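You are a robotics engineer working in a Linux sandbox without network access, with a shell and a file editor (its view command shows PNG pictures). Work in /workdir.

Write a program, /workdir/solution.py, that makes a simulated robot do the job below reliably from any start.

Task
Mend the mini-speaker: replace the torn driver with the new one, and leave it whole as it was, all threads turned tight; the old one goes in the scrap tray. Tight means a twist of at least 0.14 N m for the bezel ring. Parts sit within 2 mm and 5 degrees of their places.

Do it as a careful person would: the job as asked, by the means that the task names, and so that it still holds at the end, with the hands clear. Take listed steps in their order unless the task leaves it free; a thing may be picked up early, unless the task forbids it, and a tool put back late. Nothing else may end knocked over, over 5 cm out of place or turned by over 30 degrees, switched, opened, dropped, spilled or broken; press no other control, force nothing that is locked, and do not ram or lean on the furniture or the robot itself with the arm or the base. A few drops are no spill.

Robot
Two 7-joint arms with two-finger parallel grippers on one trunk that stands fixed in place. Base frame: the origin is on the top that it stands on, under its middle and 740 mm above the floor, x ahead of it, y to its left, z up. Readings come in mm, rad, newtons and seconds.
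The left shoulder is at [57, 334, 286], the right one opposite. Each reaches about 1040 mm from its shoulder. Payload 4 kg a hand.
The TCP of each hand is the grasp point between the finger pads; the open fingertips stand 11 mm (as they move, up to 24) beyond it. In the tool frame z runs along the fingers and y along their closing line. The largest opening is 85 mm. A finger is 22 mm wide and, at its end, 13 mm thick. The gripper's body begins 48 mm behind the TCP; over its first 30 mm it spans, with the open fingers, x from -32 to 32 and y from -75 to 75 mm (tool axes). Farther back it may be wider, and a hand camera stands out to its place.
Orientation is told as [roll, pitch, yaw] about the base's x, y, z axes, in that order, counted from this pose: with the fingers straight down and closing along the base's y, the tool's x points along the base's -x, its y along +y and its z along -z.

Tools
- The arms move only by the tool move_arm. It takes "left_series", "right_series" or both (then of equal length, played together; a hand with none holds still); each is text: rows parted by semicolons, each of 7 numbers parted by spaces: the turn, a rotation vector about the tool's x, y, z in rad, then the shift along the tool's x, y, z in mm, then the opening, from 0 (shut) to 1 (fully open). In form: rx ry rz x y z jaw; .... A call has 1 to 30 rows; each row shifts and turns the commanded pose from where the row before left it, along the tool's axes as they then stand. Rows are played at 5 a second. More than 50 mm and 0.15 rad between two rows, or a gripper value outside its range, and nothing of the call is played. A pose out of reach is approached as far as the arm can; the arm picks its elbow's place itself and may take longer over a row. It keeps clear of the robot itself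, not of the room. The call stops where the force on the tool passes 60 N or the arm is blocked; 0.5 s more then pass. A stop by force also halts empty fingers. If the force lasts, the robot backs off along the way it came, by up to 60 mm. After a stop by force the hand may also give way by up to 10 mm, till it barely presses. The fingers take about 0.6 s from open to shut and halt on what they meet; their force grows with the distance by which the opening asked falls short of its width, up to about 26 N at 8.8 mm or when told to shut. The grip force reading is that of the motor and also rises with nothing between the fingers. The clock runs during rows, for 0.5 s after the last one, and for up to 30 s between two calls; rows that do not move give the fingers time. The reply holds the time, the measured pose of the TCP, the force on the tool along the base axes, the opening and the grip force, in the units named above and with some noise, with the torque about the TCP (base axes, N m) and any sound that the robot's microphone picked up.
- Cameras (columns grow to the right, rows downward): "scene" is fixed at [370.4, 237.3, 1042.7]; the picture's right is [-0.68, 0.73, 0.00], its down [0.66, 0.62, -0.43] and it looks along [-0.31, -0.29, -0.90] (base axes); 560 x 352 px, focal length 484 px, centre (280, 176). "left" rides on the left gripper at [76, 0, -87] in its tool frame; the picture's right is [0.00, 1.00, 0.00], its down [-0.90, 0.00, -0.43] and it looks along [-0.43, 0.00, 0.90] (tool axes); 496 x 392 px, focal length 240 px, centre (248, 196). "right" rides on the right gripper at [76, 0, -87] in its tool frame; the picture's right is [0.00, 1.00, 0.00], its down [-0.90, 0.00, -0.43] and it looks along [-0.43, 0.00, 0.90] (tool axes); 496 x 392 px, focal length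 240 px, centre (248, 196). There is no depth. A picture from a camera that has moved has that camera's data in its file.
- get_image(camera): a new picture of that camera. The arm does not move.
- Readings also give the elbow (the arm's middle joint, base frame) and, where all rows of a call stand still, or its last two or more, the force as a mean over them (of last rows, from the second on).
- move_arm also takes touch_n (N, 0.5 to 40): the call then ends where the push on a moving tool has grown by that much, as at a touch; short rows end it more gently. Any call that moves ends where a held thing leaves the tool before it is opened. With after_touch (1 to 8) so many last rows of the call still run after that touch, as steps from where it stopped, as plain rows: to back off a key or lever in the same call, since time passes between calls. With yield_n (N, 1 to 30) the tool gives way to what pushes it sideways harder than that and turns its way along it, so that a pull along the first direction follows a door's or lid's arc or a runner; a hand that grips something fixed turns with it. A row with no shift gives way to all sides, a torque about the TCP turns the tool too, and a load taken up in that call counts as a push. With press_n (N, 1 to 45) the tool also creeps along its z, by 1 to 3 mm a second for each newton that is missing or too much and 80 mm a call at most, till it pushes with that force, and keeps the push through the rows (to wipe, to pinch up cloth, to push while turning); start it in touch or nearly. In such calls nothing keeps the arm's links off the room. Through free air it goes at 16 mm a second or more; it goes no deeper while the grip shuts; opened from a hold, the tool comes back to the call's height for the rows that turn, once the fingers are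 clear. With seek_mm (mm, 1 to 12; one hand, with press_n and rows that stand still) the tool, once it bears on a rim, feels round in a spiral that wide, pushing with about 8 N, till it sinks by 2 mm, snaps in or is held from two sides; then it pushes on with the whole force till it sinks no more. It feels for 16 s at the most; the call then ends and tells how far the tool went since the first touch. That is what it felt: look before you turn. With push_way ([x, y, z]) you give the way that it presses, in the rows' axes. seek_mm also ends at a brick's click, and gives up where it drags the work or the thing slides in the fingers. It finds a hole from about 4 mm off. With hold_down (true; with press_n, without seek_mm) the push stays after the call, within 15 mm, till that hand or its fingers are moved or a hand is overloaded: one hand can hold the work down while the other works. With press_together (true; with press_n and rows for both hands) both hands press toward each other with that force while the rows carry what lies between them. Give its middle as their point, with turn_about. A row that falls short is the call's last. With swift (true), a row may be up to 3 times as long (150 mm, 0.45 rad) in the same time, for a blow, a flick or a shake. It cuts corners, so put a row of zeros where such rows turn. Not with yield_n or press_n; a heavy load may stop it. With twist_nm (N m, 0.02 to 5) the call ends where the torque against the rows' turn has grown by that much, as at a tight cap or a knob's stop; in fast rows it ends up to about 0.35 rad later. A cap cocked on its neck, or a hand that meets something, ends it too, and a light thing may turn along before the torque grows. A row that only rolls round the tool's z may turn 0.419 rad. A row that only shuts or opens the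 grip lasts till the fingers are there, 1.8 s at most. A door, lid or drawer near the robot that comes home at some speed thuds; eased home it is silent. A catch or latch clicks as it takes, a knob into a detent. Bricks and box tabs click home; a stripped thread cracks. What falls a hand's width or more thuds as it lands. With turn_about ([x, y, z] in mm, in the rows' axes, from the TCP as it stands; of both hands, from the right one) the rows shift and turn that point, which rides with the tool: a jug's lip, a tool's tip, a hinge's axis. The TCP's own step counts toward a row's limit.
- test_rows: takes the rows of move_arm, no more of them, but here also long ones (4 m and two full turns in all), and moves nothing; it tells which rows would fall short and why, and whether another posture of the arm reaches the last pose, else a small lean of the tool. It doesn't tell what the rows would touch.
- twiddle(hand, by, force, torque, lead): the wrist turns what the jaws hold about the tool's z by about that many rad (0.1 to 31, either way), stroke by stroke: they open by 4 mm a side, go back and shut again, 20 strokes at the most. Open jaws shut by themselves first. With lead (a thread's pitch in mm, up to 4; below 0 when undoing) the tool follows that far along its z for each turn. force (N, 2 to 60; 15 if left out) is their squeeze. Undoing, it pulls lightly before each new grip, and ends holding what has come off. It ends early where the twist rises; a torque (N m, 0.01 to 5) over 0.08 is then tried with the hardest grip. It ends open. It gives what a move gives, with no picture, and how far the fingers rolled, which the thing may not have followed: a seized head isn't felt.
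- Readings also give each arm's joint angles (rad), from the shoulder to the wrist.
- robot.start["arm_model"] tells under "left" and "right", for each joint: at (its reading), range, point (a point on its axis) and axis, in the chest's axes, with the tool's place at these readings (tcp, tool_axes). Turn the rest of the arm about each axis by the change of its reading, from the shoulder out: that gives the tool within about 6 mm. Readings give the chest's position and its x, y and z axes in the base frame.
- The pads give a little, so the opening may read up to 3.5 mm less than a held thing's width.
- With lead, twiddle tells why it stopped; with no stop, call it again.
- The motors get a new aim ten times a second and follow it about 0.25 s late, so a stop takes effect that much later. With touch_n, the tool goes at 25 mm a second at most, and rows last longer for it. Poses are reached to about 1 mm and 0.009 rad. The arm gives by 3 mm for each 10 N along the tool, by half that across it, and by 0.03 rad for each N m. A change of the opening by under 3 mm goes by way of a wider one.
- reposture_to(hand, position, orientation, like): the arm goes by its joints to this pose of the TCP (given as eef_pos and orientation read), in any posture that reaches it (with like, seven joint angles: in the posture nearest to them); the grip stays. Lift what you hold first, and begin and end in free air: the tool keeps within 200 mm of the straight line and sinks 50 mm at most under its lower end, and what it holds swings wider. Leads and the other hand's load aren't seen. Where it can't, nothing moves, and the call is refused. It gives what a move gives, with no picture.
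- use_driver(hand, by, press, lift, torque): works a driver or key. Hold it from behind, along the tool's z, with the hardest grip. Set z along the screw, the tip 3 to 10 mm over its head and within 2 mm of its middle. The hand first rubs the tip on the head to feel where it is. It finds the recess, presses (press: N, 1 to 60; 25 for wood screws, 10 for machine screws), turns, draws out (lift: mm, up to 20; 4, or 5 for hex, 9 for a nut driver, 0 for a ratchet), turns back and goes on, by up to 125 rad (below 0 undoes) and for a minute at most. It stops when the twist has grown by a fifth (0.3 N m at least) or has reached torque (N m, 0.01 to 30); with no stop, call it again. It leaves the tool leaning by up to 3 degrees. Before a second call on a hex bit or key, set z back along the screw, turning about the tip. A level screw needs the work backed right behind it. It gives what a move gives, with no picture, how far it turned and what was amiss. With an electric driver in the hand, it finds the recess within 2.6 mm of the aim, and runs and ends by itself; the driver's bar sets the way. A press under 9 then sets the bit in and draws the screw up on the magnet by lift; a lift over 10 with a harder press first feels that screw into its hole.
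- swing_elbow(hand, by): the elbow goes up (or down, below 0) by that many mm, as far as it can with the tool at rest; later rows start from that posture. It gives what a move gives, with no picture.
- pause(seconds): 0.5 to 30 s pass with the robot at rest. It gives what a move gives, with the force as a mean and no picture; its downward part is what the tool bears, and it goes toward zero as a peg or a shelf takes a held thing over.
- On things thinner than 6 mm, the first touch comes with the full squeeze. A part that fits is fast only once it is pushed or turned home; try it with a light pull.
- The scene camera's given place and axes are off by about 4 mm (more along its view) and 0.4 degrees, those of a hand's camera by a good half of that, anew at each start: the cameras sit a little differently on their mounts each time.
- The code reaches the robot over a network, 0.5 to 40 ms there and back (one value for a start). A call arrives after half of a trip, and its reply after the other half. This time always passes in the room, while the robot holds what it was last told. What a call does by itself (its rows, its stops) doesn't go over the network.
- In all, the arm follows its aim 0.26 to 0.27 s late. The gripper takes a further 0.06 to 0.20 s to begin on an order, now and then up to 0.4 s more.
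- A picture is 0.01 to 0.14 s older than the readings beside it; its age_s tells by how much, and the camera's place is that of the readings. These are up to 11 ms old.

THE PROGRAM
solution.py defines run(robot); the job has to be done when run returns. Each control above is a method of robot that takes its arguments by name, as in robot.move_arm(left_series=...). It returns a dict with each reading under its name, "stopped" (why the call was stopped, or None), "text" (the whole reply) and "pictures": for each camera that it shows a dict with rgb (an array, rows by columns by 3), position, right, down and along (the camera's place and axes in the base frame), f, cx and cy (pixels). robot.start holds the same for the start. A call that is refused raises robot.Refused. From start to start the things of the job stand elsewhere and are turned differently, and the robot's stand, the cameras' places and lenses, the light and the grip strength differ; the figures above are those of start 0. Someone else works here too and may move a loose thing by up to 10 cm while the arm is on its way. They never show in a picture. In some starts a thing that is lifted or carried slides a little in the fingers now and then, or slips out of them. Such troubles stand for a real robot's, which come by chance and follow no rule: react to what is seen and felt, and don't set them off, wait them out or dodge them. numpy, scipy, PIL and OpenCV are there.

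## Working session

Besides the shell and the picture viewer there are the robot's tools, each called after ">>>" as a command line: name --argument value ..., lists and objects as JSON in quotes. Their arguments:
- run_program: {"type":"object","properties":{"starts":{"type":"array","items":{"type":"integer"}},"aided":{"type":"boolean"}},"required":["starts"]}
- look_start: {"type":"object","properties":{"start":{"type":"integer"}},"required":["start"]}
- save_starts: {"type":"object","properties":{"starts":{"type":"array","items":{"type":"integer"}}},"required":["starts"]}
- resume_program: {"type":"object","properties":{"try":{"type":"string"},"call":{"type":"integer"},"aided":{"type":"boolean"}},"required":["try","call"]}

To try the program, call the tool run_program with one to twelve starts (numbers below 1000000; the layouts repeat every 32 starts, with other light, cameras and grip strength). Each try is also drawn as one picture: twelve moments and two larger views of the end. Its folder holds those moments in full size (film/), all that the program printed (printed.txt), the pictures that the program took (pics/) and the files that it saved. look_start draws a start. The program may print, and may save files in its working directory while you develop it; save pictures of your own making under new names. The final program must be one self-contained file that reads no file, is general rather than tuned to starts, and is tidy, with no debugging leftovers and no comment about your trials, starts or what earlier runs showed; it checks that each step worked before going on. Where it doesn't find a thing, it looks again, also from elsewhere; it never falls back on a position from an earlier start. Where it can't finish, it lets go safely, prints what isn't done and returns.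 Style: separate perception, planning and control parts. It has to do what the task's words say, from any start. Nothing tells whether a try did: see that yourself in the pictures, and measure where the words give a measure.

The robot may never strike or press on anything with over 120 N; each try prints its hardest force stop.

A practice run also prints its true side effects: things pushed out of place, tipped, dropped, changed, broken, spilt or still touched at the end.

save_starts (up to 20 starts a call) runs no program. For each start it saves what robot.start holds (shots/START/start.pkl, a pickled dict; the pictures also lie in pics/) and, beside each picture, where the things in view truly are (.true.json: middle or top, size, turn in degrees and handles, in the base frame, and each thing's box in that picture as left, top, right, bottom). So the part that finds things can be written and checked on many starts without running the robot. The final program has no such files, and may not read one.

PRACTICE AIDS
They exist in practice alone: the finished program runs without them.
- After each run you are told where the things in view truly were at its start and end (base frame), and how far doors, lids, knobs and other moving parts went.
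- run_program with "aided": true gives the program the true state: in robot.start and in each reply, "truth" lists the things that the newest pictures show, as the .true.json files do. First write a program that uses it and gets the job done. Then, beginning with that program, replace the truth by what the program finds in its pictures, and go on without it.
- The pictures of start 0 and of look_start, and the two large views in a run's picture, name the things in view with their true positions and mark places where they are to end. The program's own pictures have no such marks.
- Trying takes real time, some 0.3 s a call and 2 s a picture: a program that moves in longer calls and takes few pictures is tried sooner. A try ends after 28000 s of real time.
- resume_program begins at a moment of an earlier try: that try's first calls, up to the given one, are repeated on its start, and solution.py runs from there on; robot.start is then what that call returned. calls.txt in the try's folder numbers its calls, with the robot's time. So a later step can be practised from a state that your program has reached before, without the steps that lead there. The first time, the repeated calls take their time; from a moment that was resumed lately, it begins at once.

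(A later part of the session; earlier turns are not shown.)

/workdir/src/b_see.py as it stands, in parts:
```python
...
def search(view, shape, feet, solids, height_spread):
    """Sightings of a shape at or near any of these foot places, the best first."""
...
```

```bash
cd /workdir; cat > dev/post.py <<'EOF'
import glob,re,sys,numpy as np
for f in sorted(f for a in sys.argv[1:] for f in glob.glob('runs/%s*/trace.txt'%a)):
    Q=[];T=[];H=[];Z=[]
    for l in open(f):
        m=re.search(r'^(\S+) (.) \[.*?, .*?, (.*?)\].* q \[(.*?)\]',l)
        if m: Q.append([float(x) for x in m[4].split()]); T.append(float(m[1])); H.append(m[2]); Z.append(float(m[3]))
    if not Q: continue
    Q=np.array(Q); bad=(Q[:,1]<-0.1)|(np.abs(Q[:,[0,2,4]]).max(1)>2.4)|(np.abs(Q[:,2])>1.2)
    if bad.any(): k=np.flatnonzero(bad); print(f[5:-10],bad.sum(),'t',T[k[0]],T[k[-1]],H[k[0]],Z[k[0]],Q[k[0]],Q[k[-1]])
EOF
python3 dev/post.py 02[7-9] 03
```

```text
027_start1 341 t 17.9 460.0 r 195.9 [-0.7 -0.7 -1.6  2.  -0.7  1.2 -0.9] [-1.5 -0.2 -2.6  2.  -0.1  0.9  2.9]
027_start6 11 t 41.8 85.1 l 124.4 [ 0.5  0.7 -1.3  2.2  0.8  0.9  1.2] [ 0.5  0.8 -1.3  2.2  1.   0.9  1.5]
028_start7 73 t 652.3 775.3 l 114.2 [ 0.5  0.9 -1.4  2.   1.   1.1  0.9] [ 0.6  0.9 -1.3  2.1  1.1  1.   0.9]
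029_start5 114 t 810.8 988.7 l 113.7 [ 0.8  1.1 -1.4  1.8  1.1  1.3  0.9] [ 0.8  1.2 -1.3  1.8  1.2  1.2  0.3]
037_start8 1 t 3.0 3.0 r 420.4 [ 2.2 -0.2  1.8  1.4  0.2  1.7  1.3] [ 2.2 -0.2  1.8  1.4  0.2  1.7  1.3]
038_start4 8 t 1168.2 1356.1 l 315.9 [-0.4  0.5 -1.3  1.7 -0.   1.5  2. ] [-0.4  0.5 -1.3  1.7  0.   1.5  1.9]
039_start18 81 t 260.4 340.4 l 314.8 [ 2.7 -0.8  1.4  1.8  0.3  1.5  1.5] [ 3.1 -0.9  1.7  2.3  1.1  1.   1. ]
```

```bash
cd /workdir; ls; wc -l src/*; cat dev/build.sh; cat dev/hooks.py
```

```text
__pycache__
dev
pics
runs
shots
solution.py
src
src_bak1
start0
  193 src/a_head.py
  542 src/b_see.py
  259 src/c_plan.py
  170 src/d_arm.py
  527 src/e_job.py
 1691 total
cd /workdir; cat src/[a-e]_*.py dev/hooks.py > solution.py; python3 -m py_compile solution.py


# ---- development hooks
import pickle as _pk, traceback as _tb
np.set_printoptions(precision=2,suppress=True,linewidth=200)
_LOG=[]; _T={}; _F=open('notes.txt','w'); _ST={}
def note(*a):
    t=_ST['rd'].values['time'] if 'rd' in _ST else 0
    print('%6.1f'%t,*[('%.2f'%x if isinstance(x,float) else x) for x in a],file=_F,flush=True)
_ri=Readings.__init__
def _init(self,robot): _ri(self,robot); _ST['rd']=self
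Readings.__init__=_init
_rc=Readings.call
_C=open('trace.txt','w')
def _call(self,name,**k):
    r=_rc(self,name,**k); h='left' if 'left_series' in k or k.get('hand')=='left' else 'right'; v=self.values
    print(v['time'],h[0],v[h+'_eef_pos'],v[h+'_orientation'],'F',v[h+'_wrist_force'],'M',v[h+'_moment'][2],'w',v[h+'_width'],'el',round(v[h+'_elbow'][2]),'q',np.round(v[h+'_joint angles'],1),{a:b for a,b in k.items() if 'series' not in a},(r or '')[:80],
          ' / '.join(l for l in v['text'].split('\n') if not l.startswith(('left','right','chest','time','stopped'))),file=_C,flush=True)
    return r
Readings.call=_call
def _picture(self):
    r=self.readings.robot.get_image(camera=self.hand); _ST['pic']=dict(r['pictures'][self.hand]); _ST['truth']=r.get('truth',[])
    return r['pictures'][self.hand]
Arm.picture=_picture
_tv=Arm.travel
def _travel(self,goal,*a):
    try: _tv(self,goal,*a)
    except Setback as e:
        if 'cannot reach' in str(e):
            p=self.pose; A=tool_axes(p); row=np.r_[Rotation.from_matrix(A.T@tool_axes(goal)).as_rotvec(),(goal-p)[:3]@A,min(self.jaw/85,1)]
            note('SHORT',p,goal,self.read('joint angles'),self.readings.robot.test_rows(**{self.hand+'_series':' '.join('%.4f'%v for v in row)})['text'])
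        raise
Arm.travel=_travel
_look=Worker.look
_NAMES={'speaker':'mini-speaker body'}
def _wlook(self):
    before={p.name:v for p,v in self.world.places.items()}; stack=[p.name for p in self.world.stack]
    seen=_look(self); T={t['name']:t for t in _ST['truth']}; o=[]
    for p,v in self.world.places.items():
        t=T.get(_NAMES.get(p.name,p.name))
        if p in seen: o.append('%s %s'%(p.name[:4],np.round(v,1))+(' err %s'%np.round(v[:2]-t['centre'][:2],1) if t else ''))
        elif v is None: o.append(p.name[:4]+' LOST')
    if TRAY in seen: o.append('tray %s'%np.round(self.world.tray.centre))
    for n,t in T.items():
        if 'centre' in t and any(k in n for k in('body','bezel','cap','new d','torn d','tray')):
            c=np.array(t['centre']); old=_T.get(n); _T[n]=c
            if old is not None and np.linalg.norm(c-old)>12 and ('body' in n or 'tray' in n or ('new d' in n and c[2]<20 and old[2]<20)): o.append('MOVED %s %s->%s'%(n,old,c))
            if any(p.name==n and v is None for p,v in self.world.places.items()): o.append('TRUE %s %s'%(n,c))
        if 'centre' in t and any(k in n for k in('body','bezel','cap','new d','torn d')) and t.get('tilt',0)>4: o.append('TILT %s %s %s'%(n,t['centre'],t['tilt']))
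    if self.load: o.append('LOAD %s %.1f'%(self.load.part.name[:4],self.arm.opening))
    note('look',len(_LOG),*o)
    ld=self.load
    _LOG.append(dict(pic=_ST['pic'],truth=_ST['truth'],hand=self.arm.hand,pose=self.arm.pose,opening=self.arm.opening,error=self.eye.error.copy(),calibrated=self.eye.calibrated,
        load=ld and (ld.part.name,ld.foot,ld.axis,ld.width),before=before,stack=stack,after={p.name:v for p,v in self.world.places.items()},time=self.arm.readings.values['time'],in_tool=tuple(self.eye.in_tool)))
    return seen
Worker.look=_wlook

def _T_(v): return {t['name']:t for t in v.get('truth',[])}
_ST['th']=0.0; _ST['prev']=None
_rc2=Readings.call
def _call2(self,name,**k):
    h='left' if 'left_series' in k or k.get('hand')=='left' else 'right'
    q0=self.values[h+'_joint angles'][6]; f0=self.values[h+'_wrist_force'][2]
    r=_rc2(self,name,**k); T=_T_(self.values)
    if 'bezel ring' in T and 'mini-speaker body' in T:
        rel=math.radians(T['bezel ring']['yaw']-T['mini-speaker body']['yaw'])
        if _ST['prev'] is not None:
            guess=0.0
            if f0>6 and name=='move_arm': guess=-sum(float(r_.split()[2]) for r_ in k[h+'_series'].split(';'))
            if r and guess: guess=math.copysign(abs(self.values[h+'_joint angles'][6]-q0),guess)
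            _ST['th']+=guess+wrapped(rel-_ST['prev']-guess)
        _ST['prev']=rel
    return r
Readings.call=_call2
RingTurner.MOST_STROKES=12
_run=run
def run(robot):
    _ti=Trouble.__init__
    def ti(self,*a): _ti(self,*a); note('TROUBLE',*a,[f.name for f in _tb.extract_stack()[-6:-1]])
    Trouble.__init__=ti
    try: _run(robot)
    finally: note('NOTE end th',_ST['th']); _pk.dump(_LOG,open('log.pkl','wb'))
```

```bash
cd /workdir; cat src/a_head.py src/c_plan.py src/d_arm.py
```

```text
"""Mend the mini-speaker: swap its torn driver for the new one.

The ring is unscrewed, ring and mesh cap are laid aside, the torn driver goes
into the scrap tray, the new one takes its place, and cap and ring go back on.
To turn the ring, the fingertips press on its top face: the press lets the
table hold the body, so that no hand comes near the speaker's buttons.

Units are mm, rad, N and N m, in the robot's base frame, where the table top is
z = 0. A pose is the vector [x, y, z, roll, pitch, yaw] of the TCP. Its yaw is
not wrapped, so it also tells how far the wrist is wound up.
"""
import itertools
import math
from contextlib import suppress
from functools import partial
from typing import NamedTuple

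import cv2
import numpy as np
from scipy import ndimage
from scipy.spatial.transform import Rotation


class Trouble(Exception):
    """The job cannot go on."""


class Setback(Trouble):
    """A step failed in a way that another try can mend."""


# =============================================================================
# What is known beforehand: the parts and the robot
# =============================================================================

class Part(NamedTuple):
    name: str
    radius: float
    height: float
    seat: float     # height of its foot on the speaker
    tips: float     # height over its foot down to which the fingertips reach in a grip
    lead_in: float  # how far over its seat its foot can first meet the speaker


RING = Part("bezel ring", 29.5, 30.0, 49.0, 8.0, 24.0)
CAP = Part("mesh cap", 24.0, 10.0, 63.0, 2.5, 4.0)
NEW_DRIVER = Part("new driver", 23.5, 27.0, 39.0, 17.2, 15.0)
TORN_DRIVER = Part("torn driver", 23.5, 27.0, 39.0, 17.2, 15.0)
SPEAKER = Part("speaker", 29.5, 76.0, 0.0, 55.0, 0.0)

SHOULDER_HEIGHT = 46.0   # of the speaker's body; the tight ring rests on it
NECK_HEIGHT = 54.0
THREAD_PITCH = 1.5
THREAD_LENGTH = 12.6     # rad from where the thread takes to where it is tight
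SPEAKER_WEIGHT = 2.4
TRAY = "scrap tray"
TRAY_WALL = 7.0
TRAY_SIZE = (130.0, 100.0)
TRAY_HEIGHT = 28.0
TRAY_FLOOR = 4.0

FULL_OPENING = 85.0
WRIST_LENGTH = 310.0
FINGERS_DOWN = np.diag([-1.0, 1.0, -1.0])


def tip_length(opening):
    """How far the fingertips stand beyond the TCP at this opening."""
    return float(np.interp(opening, [0, 47, 59, 75, 85], [23.8, 21.3, 19.2, 14.8, 10.7]))


def pose_at(xy, z, yaw, roll=0.0, pitch=0.0):
    return np.array([xy[0], xy[1], z, roll, pitch, yaw], float)


def tool_axes(poses):
    """The tool's axes as matrix columns, for one pose or an array of poses."""
    return Rotation.from_euler("xyz", np.asarray(poses)[..., 3:]).as_matrix() @ FINGERS_DOWN


def raised(pose, by):
    return pose + np.array([0, 0, by, 0, 0, 0], float)


def at_height(pose, z):
    return raised(pose, z - pose[2])


def wrapped(angle):
    return (angle + math.pi) % (2 * math.pi) - math.pi


def distance(a, b):
    """Distance between two places, seen from above."""
    return math.hypot(a[0] - b[0], a[1] - b[1])


class Cylinder(NamedTuple):
    """An upright cylinder that stands on the table."""
    centre: np.ndarray
    radius: float
    top: float

    def gap(self, points):
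        across = np.hypot(points[..., 0] - self.centre[0], points[..., 1] - self.centre[1])
        return corner_gap(across - self.radius, points[..., 2] - self.top)

    def top_rim(self):
        return np.array([[self.centre[0] + self.radius * math.cos(angle),
                          self.centre[1] + self.radius * math.sin(angle), self.top]
                         for angle in np.arange(20) * math.pi / 10])


class Block(NamedTuple):
    """A box that stands on the table, turned about the vertical."""
    centre: np.ndarray
    size: tuple
    turn: float
    top: float

    def inset(self, points):
        """How far the points lie inside the outline, seen from above."""
        dx, dy = points[..., 0] - self.centre[0], points[..., 1] - self.centre[1]
        cos, sin = math.cos(self.turn), math.sin(self.turn)
        return -corner_gap(np.abs(cos * dx + sin * dy) - self.size[0] / 2,
                           np.abs(cos * dy - sin * dx) - self.size[1] / 2)

    def gap(self, points):
        return corner_gap(-self.inset(points), points[..., 2] - self.top)


class Tray(Block):
    """An open box: only its walls are in the way."""

    def gap(self, points):
        beside = np.abs(self.inset(points) - TRAY_WALL / 2) - TRAY_WALL / 2
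        return corner_gap(beside, points[..., 2] - self.top)


class Rod(NamedTuple):
    foot: np.ndarray
    head: np.ndarray
    radius: float

    def gap(self, points):
        axis = self.head - self.foot
        along = np.clip((points - self.foot) @ axis / (axis @ axis), 0, 1)
        return np.linalg.norm(points - self.foot - along[..., None] * axis, axis=-1) - self.radius


def corner_gap(a, b):
    """Signed distance to a square corner, from the distances to its two faces."""
    return np.hypot(np.maximum(a, 0), np.maximum(b, 0)) + np.minimum(np.maximum(a, b), 0)


# The robot's camera mast and the feet of its arms stand among the parts.
ROBOT_BODY = (
    Cylinder(np.zeros(2), 50.0, 50.0),
    Block(np.array([-21.0, 0.0]), (188.0, 54.0), 0.0, 112.0),
    Rod(np.array([0.0, 0.0, 110.0]), np.array([-180.0, 0.0, 810.0]), 23.0),
    Cylinder(np.array([57.0, 334.0]), 62.0, 380.0),
    Cylinder(np.array([57.0, -334.0]), 62.0, 380.0),
)


def hand_boxes(opening):
    """Boxes (x, y and z ranges in the tool frame) that enclose fingers, hand and cameras."""
    tip, half = tip_length(opening), opening / 2
    fingers = [((-11.5, 11.5), (half, half + 13), (tip - 38, tip)),
               ((-19.5, 19.5), (half - 2, half + 24), (tip - 52, tip - 38)),
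               ((-19.5, 19.5), (0, half + 33), (-78, tip - 52))]
    mirrored = [(x, (-y[1], -y[0]), z) for x, y, z in fingers]
    return fingers + mirrored + [((-32, 32), (-40, 40), (-100, -48)),
                                 ((32, 98), (-17, 17), (-114, -70)),
                                 ((-64, 40), (-34, 34), (-145, -98)),
                                 ((-42, 80), (-47, 47), (-185, -135)),
                                 ((-42, 42), (-42, 42), (-350, -185))]


class Load(NamedTuple):
    """A part in the fingers, with the middle of its foot and its upward axis in the tool frame."""
    part: Part
    foot: np.ndarray
    axis: np.ndarray
    width: float

    def rims(self, heights):
        """Points around the part at these heights over its foot, in the tool frame."""
        across = np.cross([0.0, 1.0, 0.0], self.axis)
        across /= np.linalg.norm(across)
        angles = np.linspace(0, 2 * math.pi, 16, endpoint=False)[:, None]
        rim = np.cos(angles) * across + np.sin(angles) * np.cross(self.axis, across)
        return np.vstack([self.foot + h * self.axis + self.part.radius * rim for h in heights])


# =============================================================================
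# Planning
# =============================================================================

MARGIN = 10.0         # room that is wanted between hand and surroundings
LEAST_MARGIN = 2.0    # room without which a pose is not used
CLEAR_HEIGHT = 86.0   # above any loose thing, wherever it may have been moved
YAW_STEP = math.pi / 18
TURNING_OPENING = 43.0   # the fingertips stand on the ring's top face, even as a press spreads them


def grip_opening(part):
    return 2 * part.radius + 16


def release_opening(part):
    return 2 * part.radius + 9


def hand_points(opening, load=None):
    """Points on the outside of the hand and of its load, in the tool frame."""
    clouds = []
    for box in hand_boxes(opening):
        spacing = 13.0 if box[2][0] > -80 else 26.0
        ticks = [np.linspace(lo, hi, int(math.ceil((hi - lo) / spacing)) + 1) for lo, hi in box]
        grid = np.array(list(itertools.product(*ticks)))
        on_face = np.isclose(grid[:, :, None], np.array(box, float)).any(axis=2)
        clouds.append(grid[on_face.sum(axis=1) >= 2])
    if load:
        clouds.append(load.rims(np.linspace(0, load.part.height, 4)))
    return np.vstack(clouds)


# The arm keeps clear of the robot itself as if the fingers were always wide open.
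OPEN_FINGERS = np.array([[x, side * y, z] for side in (-1, 1) for x in (-12, 12)
                         for y, z in ((56, 10), (66, -27), (75, -42), (75, -78))], float)


def between(start, end, shift, turn):
    """Poses from start (left out) to end in equal steps of at most this shift and turn."""
    change = end - start
    count = max(1, math.ceil(max(np.linalg.norm(change[:3]) / shift,
                                 np.linalg.norm(change[3:]) / turn)))
    return start + np.arange(1, count + 1)[:, None] / count * change


class Reach:
    """Which poses one arm reaches with ease."""

    def __init__(self, start, hand):
        self.side = 1 if hand == "left" else -1
        self.shoulder = np.add(start["arm_model"][hand]["point"][1], start["chest position"])

    def wrist(self, poses):
        return poses[..., :3] - WRIST_LENGTH * tool_axes(poses)[..., 2] - self.shoulder

    def bearing(self, poses):
        wrist = self.wrist(poses)
        return np.arctan2(wrist[..., 1], wrist[..., 0])

    def spare(self, poses):
        """How far the wrist is from being too near to the shoulder, or too far from it."""
        span = np.linalg.norm(self.wrist(poses), axis=-1)
        return np.minimum(span - 258.0, 690.0 - span)

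    def yaws(self, xy):
        """The yaws at this place that leave the last joint well inside its range."""
        bearing = self.bearing(pose_at(xy, 0, 0))
        low, high = sorted(bearing + self.side * np.array([0.45, 5.0]))
        return np.arange(math.ceil(low / YAW_STEP), math.floor(high / YAW_STEP) + 1) * YAW_STEP

    def unwrap(self, pose, last_joint):
        """The same pose, with the yaw counted as the last joint is wound."""
        rough = self.bearing(pose) + self.side * (math.pi - last_joint)
        return np.append(pose[:5], rough + wrapped(pose[5] - rough))


class Planner:
    """Chooses poses and ways for one hand among the things on the table."""

    def __init__(self, reach, world):
        self.reach = reach
        self.world = world

    def room(self, poses, points, ignore=()):
        """For each pose, how far the points stay from all that is not to be touched."""
        poses = np.atleast_2d(poses)
        cloud, fingers = (np.einsum("nij,kj->nki", tool_axes(poses), some) + poses[:, None, :3]
                          for some in (points, OPEN_FINGERS))
        gaps = [solid.gap(cloud).min(axis=1) for solid in self.world.obstacles(ignore)]
        gaps += [solid.gap(fingers).min(axis=1) for solid in ROBOT_BODY
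                 if not isinstance(solid, Block)]
        return np.min(gaps + [self.reach.spare(poses) + MARGIN], axis=0)

    def column_room(self, poses, rise, points, ignore=()):
        """The same, for hands that go straight up from these poses by rise."""
        lifts = np.linspace(0, rise, int(rise // 25) + 2)
        return np.min([self.room(raised(poses, lift), points, ignore) for lift in lifts], axis=0)

    def route(self, start, goal, points, ignore=()):
        """The shortest of a family of ways (up, across, down) that keeps its distance."""
        ends = self.room([start, goal], points, ignore)
        wanted = min(MARGIN, ends.min() - 1.0)
        hanging = -min((points @ tool_axes(pose)[2]).min() for pose in (start, goal))
        lowest = hanging + CLEAR_HEIGHT if distance(start, goal) > 25 else 0.0
        best_room, best_way = -math.inf, None
        for way in sorted(self.ways(start, goal, lowest), key=self.way_cost):
            poses = np.vstack([between(a, b, 12.0, 0.15) for a, b in zip(way, way[1:])])
            room = self.room(poses[::4], points, ignore).min()
            if room > best_room:
                room = self.room(poses, points, ignore).min()
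            if room > best_room:
                best_room, best_way = room, way
            if room >= wanted:
                break
        if best_room < min(LEAST_MARGIN, wanted):
            raise Setback("there is no free way for the hand")
        return [b for a, b in zip(best_way, best_way[1:]) if not np.allclose(a, b, atol=1e-3)]

    @staticmethod
    def ways(start, goal, lowest):
        corners = [(start + goal)[:2] / 2 + [ahead, 0] for ahead in (0, 45, 90, 140)]
        corners += [np.array([x, y], float) for x in (140, 190) for y in (-120, 0, 120)]
        for z in [lowest] + [z for z in (135, 170, 220, 330) if z > lowest + 10]:
            up, over = at_height(start, max(start[2], z)), at_height(goal, max(goal[2], z))
            yield [start, up, over, goal]
            yield [start, up, np.append(up[:3], over[3:]), over, goal]
            yield [start, up, np.append(over[:3], up[3:]), over, goal]
            for xy in corners:
                leaving, arriving = np.r_[xy, up[2:]], np.r_[xy, over[2:]]
                yield [start, up, (leaving + arriving) / 2, over, goal]
                yield [start, up, leaving, arriving, over, goal]

    @staticmethod
    def way_cost(way):
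        steps = np.abs(np.diff(way, axis=0))
        return np.hypot(steps[:, 0], steps[:, 1]).sum() + 2 * steps[:, 2].sum() + 10 * len(way)

    def poses_over(self, place, z, opening):
        """The upright poses at this height over a place for which there is room."""
        poses = np.array([pose_at(place, z, yaw) for yaw in self.reach.yaws(place)])
        return poses[self.room(poses, hand_points(opening)) > 6]

    def best_pose(self, poses, room, cost, what):
        """The cheapest of the poses, where lack of room counts as cost."""
        if room.max() < LEAST_MARGIN:
            raise Setback(f"the hand has no room to {what}")
        cost = cost + 0.6 * np.maximum(MARGIN - room, 0) + 0.03 * np.maximum(30 - room, 0)
        return poses[np.where(room < LEAST_MARGIN, math.inf, cost).argmin()]

    def view_cost(self, poses, target, rise):
        """A cost for poses from above which the camera would see the target badly."""
        eyes = raised(poses, rise)[:, :3] + tool_axes(poses) @ [76.0, 0.0, -87.0]
        rim = Cylinder(target, 25.0, target[2]).top_rim()[::2]
        shares = np.linspace(0.1, 1.0, 12)[:, None, None, None]
        rays = rim + shares * (eyes[:, None] - rim)
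        hidden = np.min([solid.gap(rays).min(axis=0) for solid in ROBOT_BODY], axis=0) < 2
        return 6.0 * hidden.mean(axis=1)

    def grip_pose(self, part, foot, yaw, ignore, leans=(0.0, 0.17, -0.17, 0.34, -0.34)):
        """How to grip a part whose foot is here, best at about this yaw."""
        poses = np.array([pose_at(foot, foot[2] + part.tips + 11 * abs(lean), y, pitch=lean)
                          for y in self.reach.yaws(foot) for lean in leans])
        poses[:, :3] -= tip_length(2 * part.radius) * tool_axes(poses)[..., 2]
        room = self.column_room(poses, 60.0, hand_points(grip_opening(part)), ignore)
        cost = 0.3 * np.abs(poses[:, 5] - yaw) + 20 * np.abs(poses[:, 4]) \
            + self.view_cost(poses, foot + [0, 0, part.height], 60.0)
        return self.best_pose(poses, room, cost, f"grip the {part.name}")

    def setting_poses(self, load, foot, lean=0.0):
        """For each yaw, the pose that has the load's foot here and the load upright.

        With a lean, the load's top leans away from the arm's shoulder by that much."""
        pitch = math.atan2(load.axis[0], -load.axis[2])
        outward = self.reach.bearing(pose_at(foot, 0, 0))
        poses = np.array([pose_at(foot, foot[2], yaw, -lean * math.sin(outward - yaw),
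                                  pitch + lean * math.cos(outward - yaw))
                          for yaw in self.reach.yaws(foot)])
        poses[:, :3] -= tool_axes(poses) @ load.foot
        return poses

    def setting_room(self, poses, load, ignore=()):
        return self.column_room(poses, 50.0, hand_points(release_opening(load.part), load), ignore)

    def seating_pose(self, load, foot, yaw):
        """How to set the load on the speaker, best at about this yaw."""
        poses = self.setting_poses(load, foot)
        cost = 0.3 * np.abs(poses[:, 5] - yaw) \
            + self.view_cost(poses, np.append(foot[:2], SHOULDER_HEIGHT), 55.0)
        room = self.column_room(poses, 50.0, hand_points(release_opening(load.part)), [SPEAKER])
        return self.best_pose(poses, room, cost, f"put the {load.part.name} on")

    def aside_pose(self, load, near, yaw, also_for=None):
        """How to lay the load on a bare spot of the table near a place."""
        spots = grid_around(*WORK_AREA, 10.0).reshape(-1, 2)
        feet = np.column_stack([spots, np.zeros(len(spots))])
        space = np.min([self.world.table.bare_radius(feet)]
                       + [solid.gap(feet) for solid in self.world.solids()], axis=0)
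        space -= load.part.radius
        upright = np.column_stack([spots, np.zeros((len(spots), 4))])
        spare = np.min([reach.spare(raised(upright, 25.0))
                        for reach in (self.reach, also_for or self.reach)], axis=0)
        from_robot = np.min([solid.gap(feet) for solid in ROBOT_BODY], axis=0)
        cost = np.linalg.norm(spots - near[:2], axis=1) + 2.5 * np.maximum(50 - space, 0) \
            + np.maximum(50 - spare, 0) + 3 * np.maximum(130 - from_robot, 0)
        usable = np.flatnonzero((space > 15) & (spare > 0))
        for index in usable[np.argsort(cost[usable])][:40]:
            poses = self.setting_poses(load, feet[index])
            room = self.setting_room(poses, load)
            if (room > MARGIN).sum() >= 3:
                return self.best_pose(poses, room, 0.3 * np.abs(poses[:, 5] - yaw), "let go")
        raise Trouble(f"there is no bare spot for the {load.part.name}")

    def scrap_pose(self, load, yaw):
        """How to lay the load in the tray: in its middle and upright, as far as the arm allows."""
        tray = self.world.tray
        spots = grid_around(tray.centre, 24.0, 12.0).reshape(-1, 2)
        spots = spots[tray.inset(spots) > TRAY_WALL + load.part.radius + 6]
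        poses, cost = [], []
        for spot, lean in itertools.product(spots, (0.0, 0.08, 0.16, 0.24, 0.32, 0.42)):
            foot = np.append(spot, TRAY_FLOOR + load.part.radius * lean)
            some = self.setting_poses(load, foot, lean)[::2]
            some = some[self.reach.spare(some) > 0]
            poses.extend(some)
            cost.extend(0.08 * distance(spot, tray.centre) + 12 * lean
                        + 0.3 * np.abs(some[:, 5] - yaw))
        if not poses:
            raise Trouble("the tray is out of reach")
        cheapest = np.argsort(cost)[:250]
        poses, cost = np.array(poses)[cheapest], np.array(cost)[cheapest]
        return self.best_pose(poses, self.setting_room(poses, load), cost, "reach into the tray")

    def turning_range(self, xy):
        """The widest range of yaws through which the fingertips can turn the ring here."""
        yaws = self.reach.yaws(xy)
        poses = np.array([pose_at(xy, SPEAKER.height + tip_length(TURNING_OPENING), yaw)
                          for yaw in yaws])
        free = self.column_room(poses, 20.0, hand_points(TURNING_OPENING), [SPEAKER]) > 6.0
        runs, count = ndimage.label(free)
        if not count:
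            return yaws[0], yaws[0]
        widest = yaws[runs == 1 + np.bincount(runs)[1:].argmax()]
        return widest[0], widest[-1]

    def roomier_place(self, foot, wanted):
        """A place close by where the ring turns through a wider range, if one is wanted."""
        best, best_score = None, np.ptp(self.turning_range(foot))
        if best_score >= wanted:
            return None
        for reach, angle in itertools.product((20.0, 30.0, 40.0), np.arange(12) * math.pi / 6):
            place = foot + reach * np.array([math.cos(angle), math.sin(angle), 0.0])
            space = min(solid.gap(place) for solid in self.world.obstacles([SPEAKER]))
            if space > SPEAKER.radius + 8:
                score = min(np.ptp(self.turning_range(place)), 3.2) - 0.02 * reach
                if score > best_score:
                    best, best_score = place, score
        return best


# =============================================================================
# Control
# =============================================================================

STIFFNESS = np.array([7.0, 7.0, 2.5])   # N for each mm that the tool is sent into what it touches
MOST_SLIDE = 9.5   # a part that slides farther than this falls from the fingers


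class Readings:
    """Makes the robot's calls and keeps their newest readings."""

    def __init__(self, robot):
        self.robot = robot
        self.values = dict(robot.start)

    def call(self, name, **arguments):
        reply = getattr(self.robot, name)(**arguments)
        self.values.update(reply)
        return reply["stopped"]


class Arm:
    """Moves one arm and its fingers."""

    def __init__(self, readings, hand):
        self.readings = readings
        self.hand = hand
        self.reach = Reach(readings.robot.start, hand)
        self.jaw = FULL_OPENING   # the opening that is asked for

    def read(self, name):
        return self.readings.values[f"{self.hand}_{name}"]

    @property
    def pose(self):
        pose = np.array([*self.read("eef_pos"), *self.read("orientation")], float)
        return self.reach.unwrap(pose, self.read("joint angles")[6])

    @property
    def opening(self):
        return self.read("width")

    @property
    def push(self):
        """The force with which the tool bears on what is under it."""
        return self.read("wrist_force")[2]

    @property
    def twist(self):
        return abs(self.read("moment")[2])

    def solids(self):
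        pose, elbow = self.pose, np.array(self.read("elbow"), float)
        along = tool_axes(pose)[:, 2]
        return [Rod(self.reach.shoulder, elbow, 65.0),
                Rod(pose[:3] - 80 * along, pose[:3] - WRIST_LENGTH * along, 95.0)]

    def play(self, steps, **options):
        """Plays steps (turn and shift in the tool's axes); tells why they were stopped, if so."""
        jaw = min(self.jaw / FULL_OPENING, 1.0)
        rows = [" ".join(f"{value:.4f}" for value in (*step, jaw)) for step in steps]
        for first in range(0, len(rows), 30):
            series = {f"{self.hand}_series": "; ".join(rows[first:first + 30])}
            stopped = self.readings.call("move_arm", **series, **options)
            if stopped:
                # Whether a part has really left the fingers is told by their opening.
                return None if "left the tool" in stopped else stopped
        return None

    def rest(self, rows=1):
        self.play(np.zeros((rows, 6)))

    def set_jaw(self, opening):
        self.jaw = opening
        self.rest()

    def weight(self):
        """What the tool bears, as the mean of several readings."""
        forces = []
        for _ in range(8):
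            self.rest()
            forces.append(self.push)
        return -float(np.mean(forces))

    def move(self, goal, shift=40.0, **options):
        """Goes straight to the goal; tells why it was stopped, if so."""
        start = self.pose
        poses = np.vstack([start, between(start, goal, shift, 0.14)])
        axes = tool_axes(poses)
        turns = Rotation.from_matrix(axes[:-1].transpose(0, 2, 1) @ axes[1:]).as_rotvec()
        shifts = np.einsum("nji,nj->ni", axes[:-1], np.diff(poses[:, :3], axis=0))
        return self.play(np.hstack([turns, shifts]), **options)

    def travel(self, goal, shift=40.0):
        """Goes to the goal through free air and makes sure that it got there."""
        for _ in range(3):
            if self.move(goal, shift):
                raise Setback(f"the {self.hand} arm was stopped on its way")
            error = self.pose - goal
            if np.linalg.norm(error[:3]) < 7 and np.abs(error[3:]).max() < 0.04:
                return
        raise Setback(f"the {self.hand} arm cannot reach where it should")

    def nudge(self, goal, **options):
        """A short move to the goal's height. Errors as small as the arm's own scatter are
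        corrected only in part, since correcting them fully would add to that scatter."""
        pose = self.pose
        error = goal - pose
        across = np.clip(np.linalg.norm(error[:2]) / 2.0, 0.3, 1.0)
        turning = np.clip(np.linalg.norm(error[3:]) / 0.025, 0.3, 1.0)
        return self.move(pose + error * [across, across, 1.0, *[turning] * 3], 3.5, **options)

    def home_in(self, goal, tolerance=0.6):
        """Corrects the pose until it is right; tells whether it touched something."""
        for _ in range(8):
            if np.linalg.norm((self.pose - goal) * [1, 1, 0.4, 25, 25, 5]) < tolerance:
                break
            if self.nudge(goal, touch_n=4):
                return True
        return False

    def feel_down(self, line, lowest, step=3.0):
        """Sinks along the vertical through a pose until it touches; tells whether it did."""
        for _ in range(math.ceil((self.pose[2] - lowest) / step) + 4):
            if self.pose[2] < lowest + 0.7:
                return False
            goal = at_height(line, max(self.pose[2] - step, lowest))
            if self.nudge(goal, touch_n=3) or self.push > 3:
                return True
        raise Setback(f"the {self.hand} arm cannot sink")

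    def ease_up(self, line, rise):
        """Rises along the vertical through a pose, in steps that keep close to it."""
        for z in np.linspace(0, rise, math.ceil(rise / 6) + 1)[1:] + self.pose[2]:
            if self.nudge(at_height(line, z)):
                raise Setback(f"the {self.hand} hand was stopped as it rose")

    def press(self, force):
        """Bears straight down with about this force, by pushing against the arm's own give."""
        for _ in range(5):
            excess = np.array(self.read("wrist_force")) - [0.0, 0.0, force]
            if np.abs(excess).max() < 2.0:
                break
            shift = (excess / STIFFNESS) @ tool_axes(self.pose)
            rows = math.ceil(np.linalg.norm(shift) / 2)
            self.play([[0, 0, 0, *shift / rows]] * rows)

    def lift_off(self):
        """Takes the fingertips off what they press on."""
        clear = self.pose[2] + 12.0
        for _ in range(4):
            rise = max(self.push, 0.0) / STIFFNESS[2] + clear - self.pose[2]
            if rise < 3.0:
                break
            rows = math.ceil(rise / 4)
            self.play([[0, 0, 0, 0, 0, -rise / rows]] * rows)

    def turn(self, angle, step, twist=None):
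        """Turns about the vertical as a ring on its thread does.

        Returns how far it got, and whether it ended at the twist."""
        before, rows = self.pose[5], math.ceil(abs(angle) / step)
        row = [0, 0, -angle / rows, 0, 0, -angle / rows * THREAD_PITCH / (2 * math.pi)]
        stopped = self.play([row] * rows, **({"twist_nm": twist} if twist else {}))
        return self.pose[5] - before, "torque" in (stopped or "")

    def picture(self):
        return self.readings.robot.get_image(camera=self.hand)["pictures"][self.hand]
```

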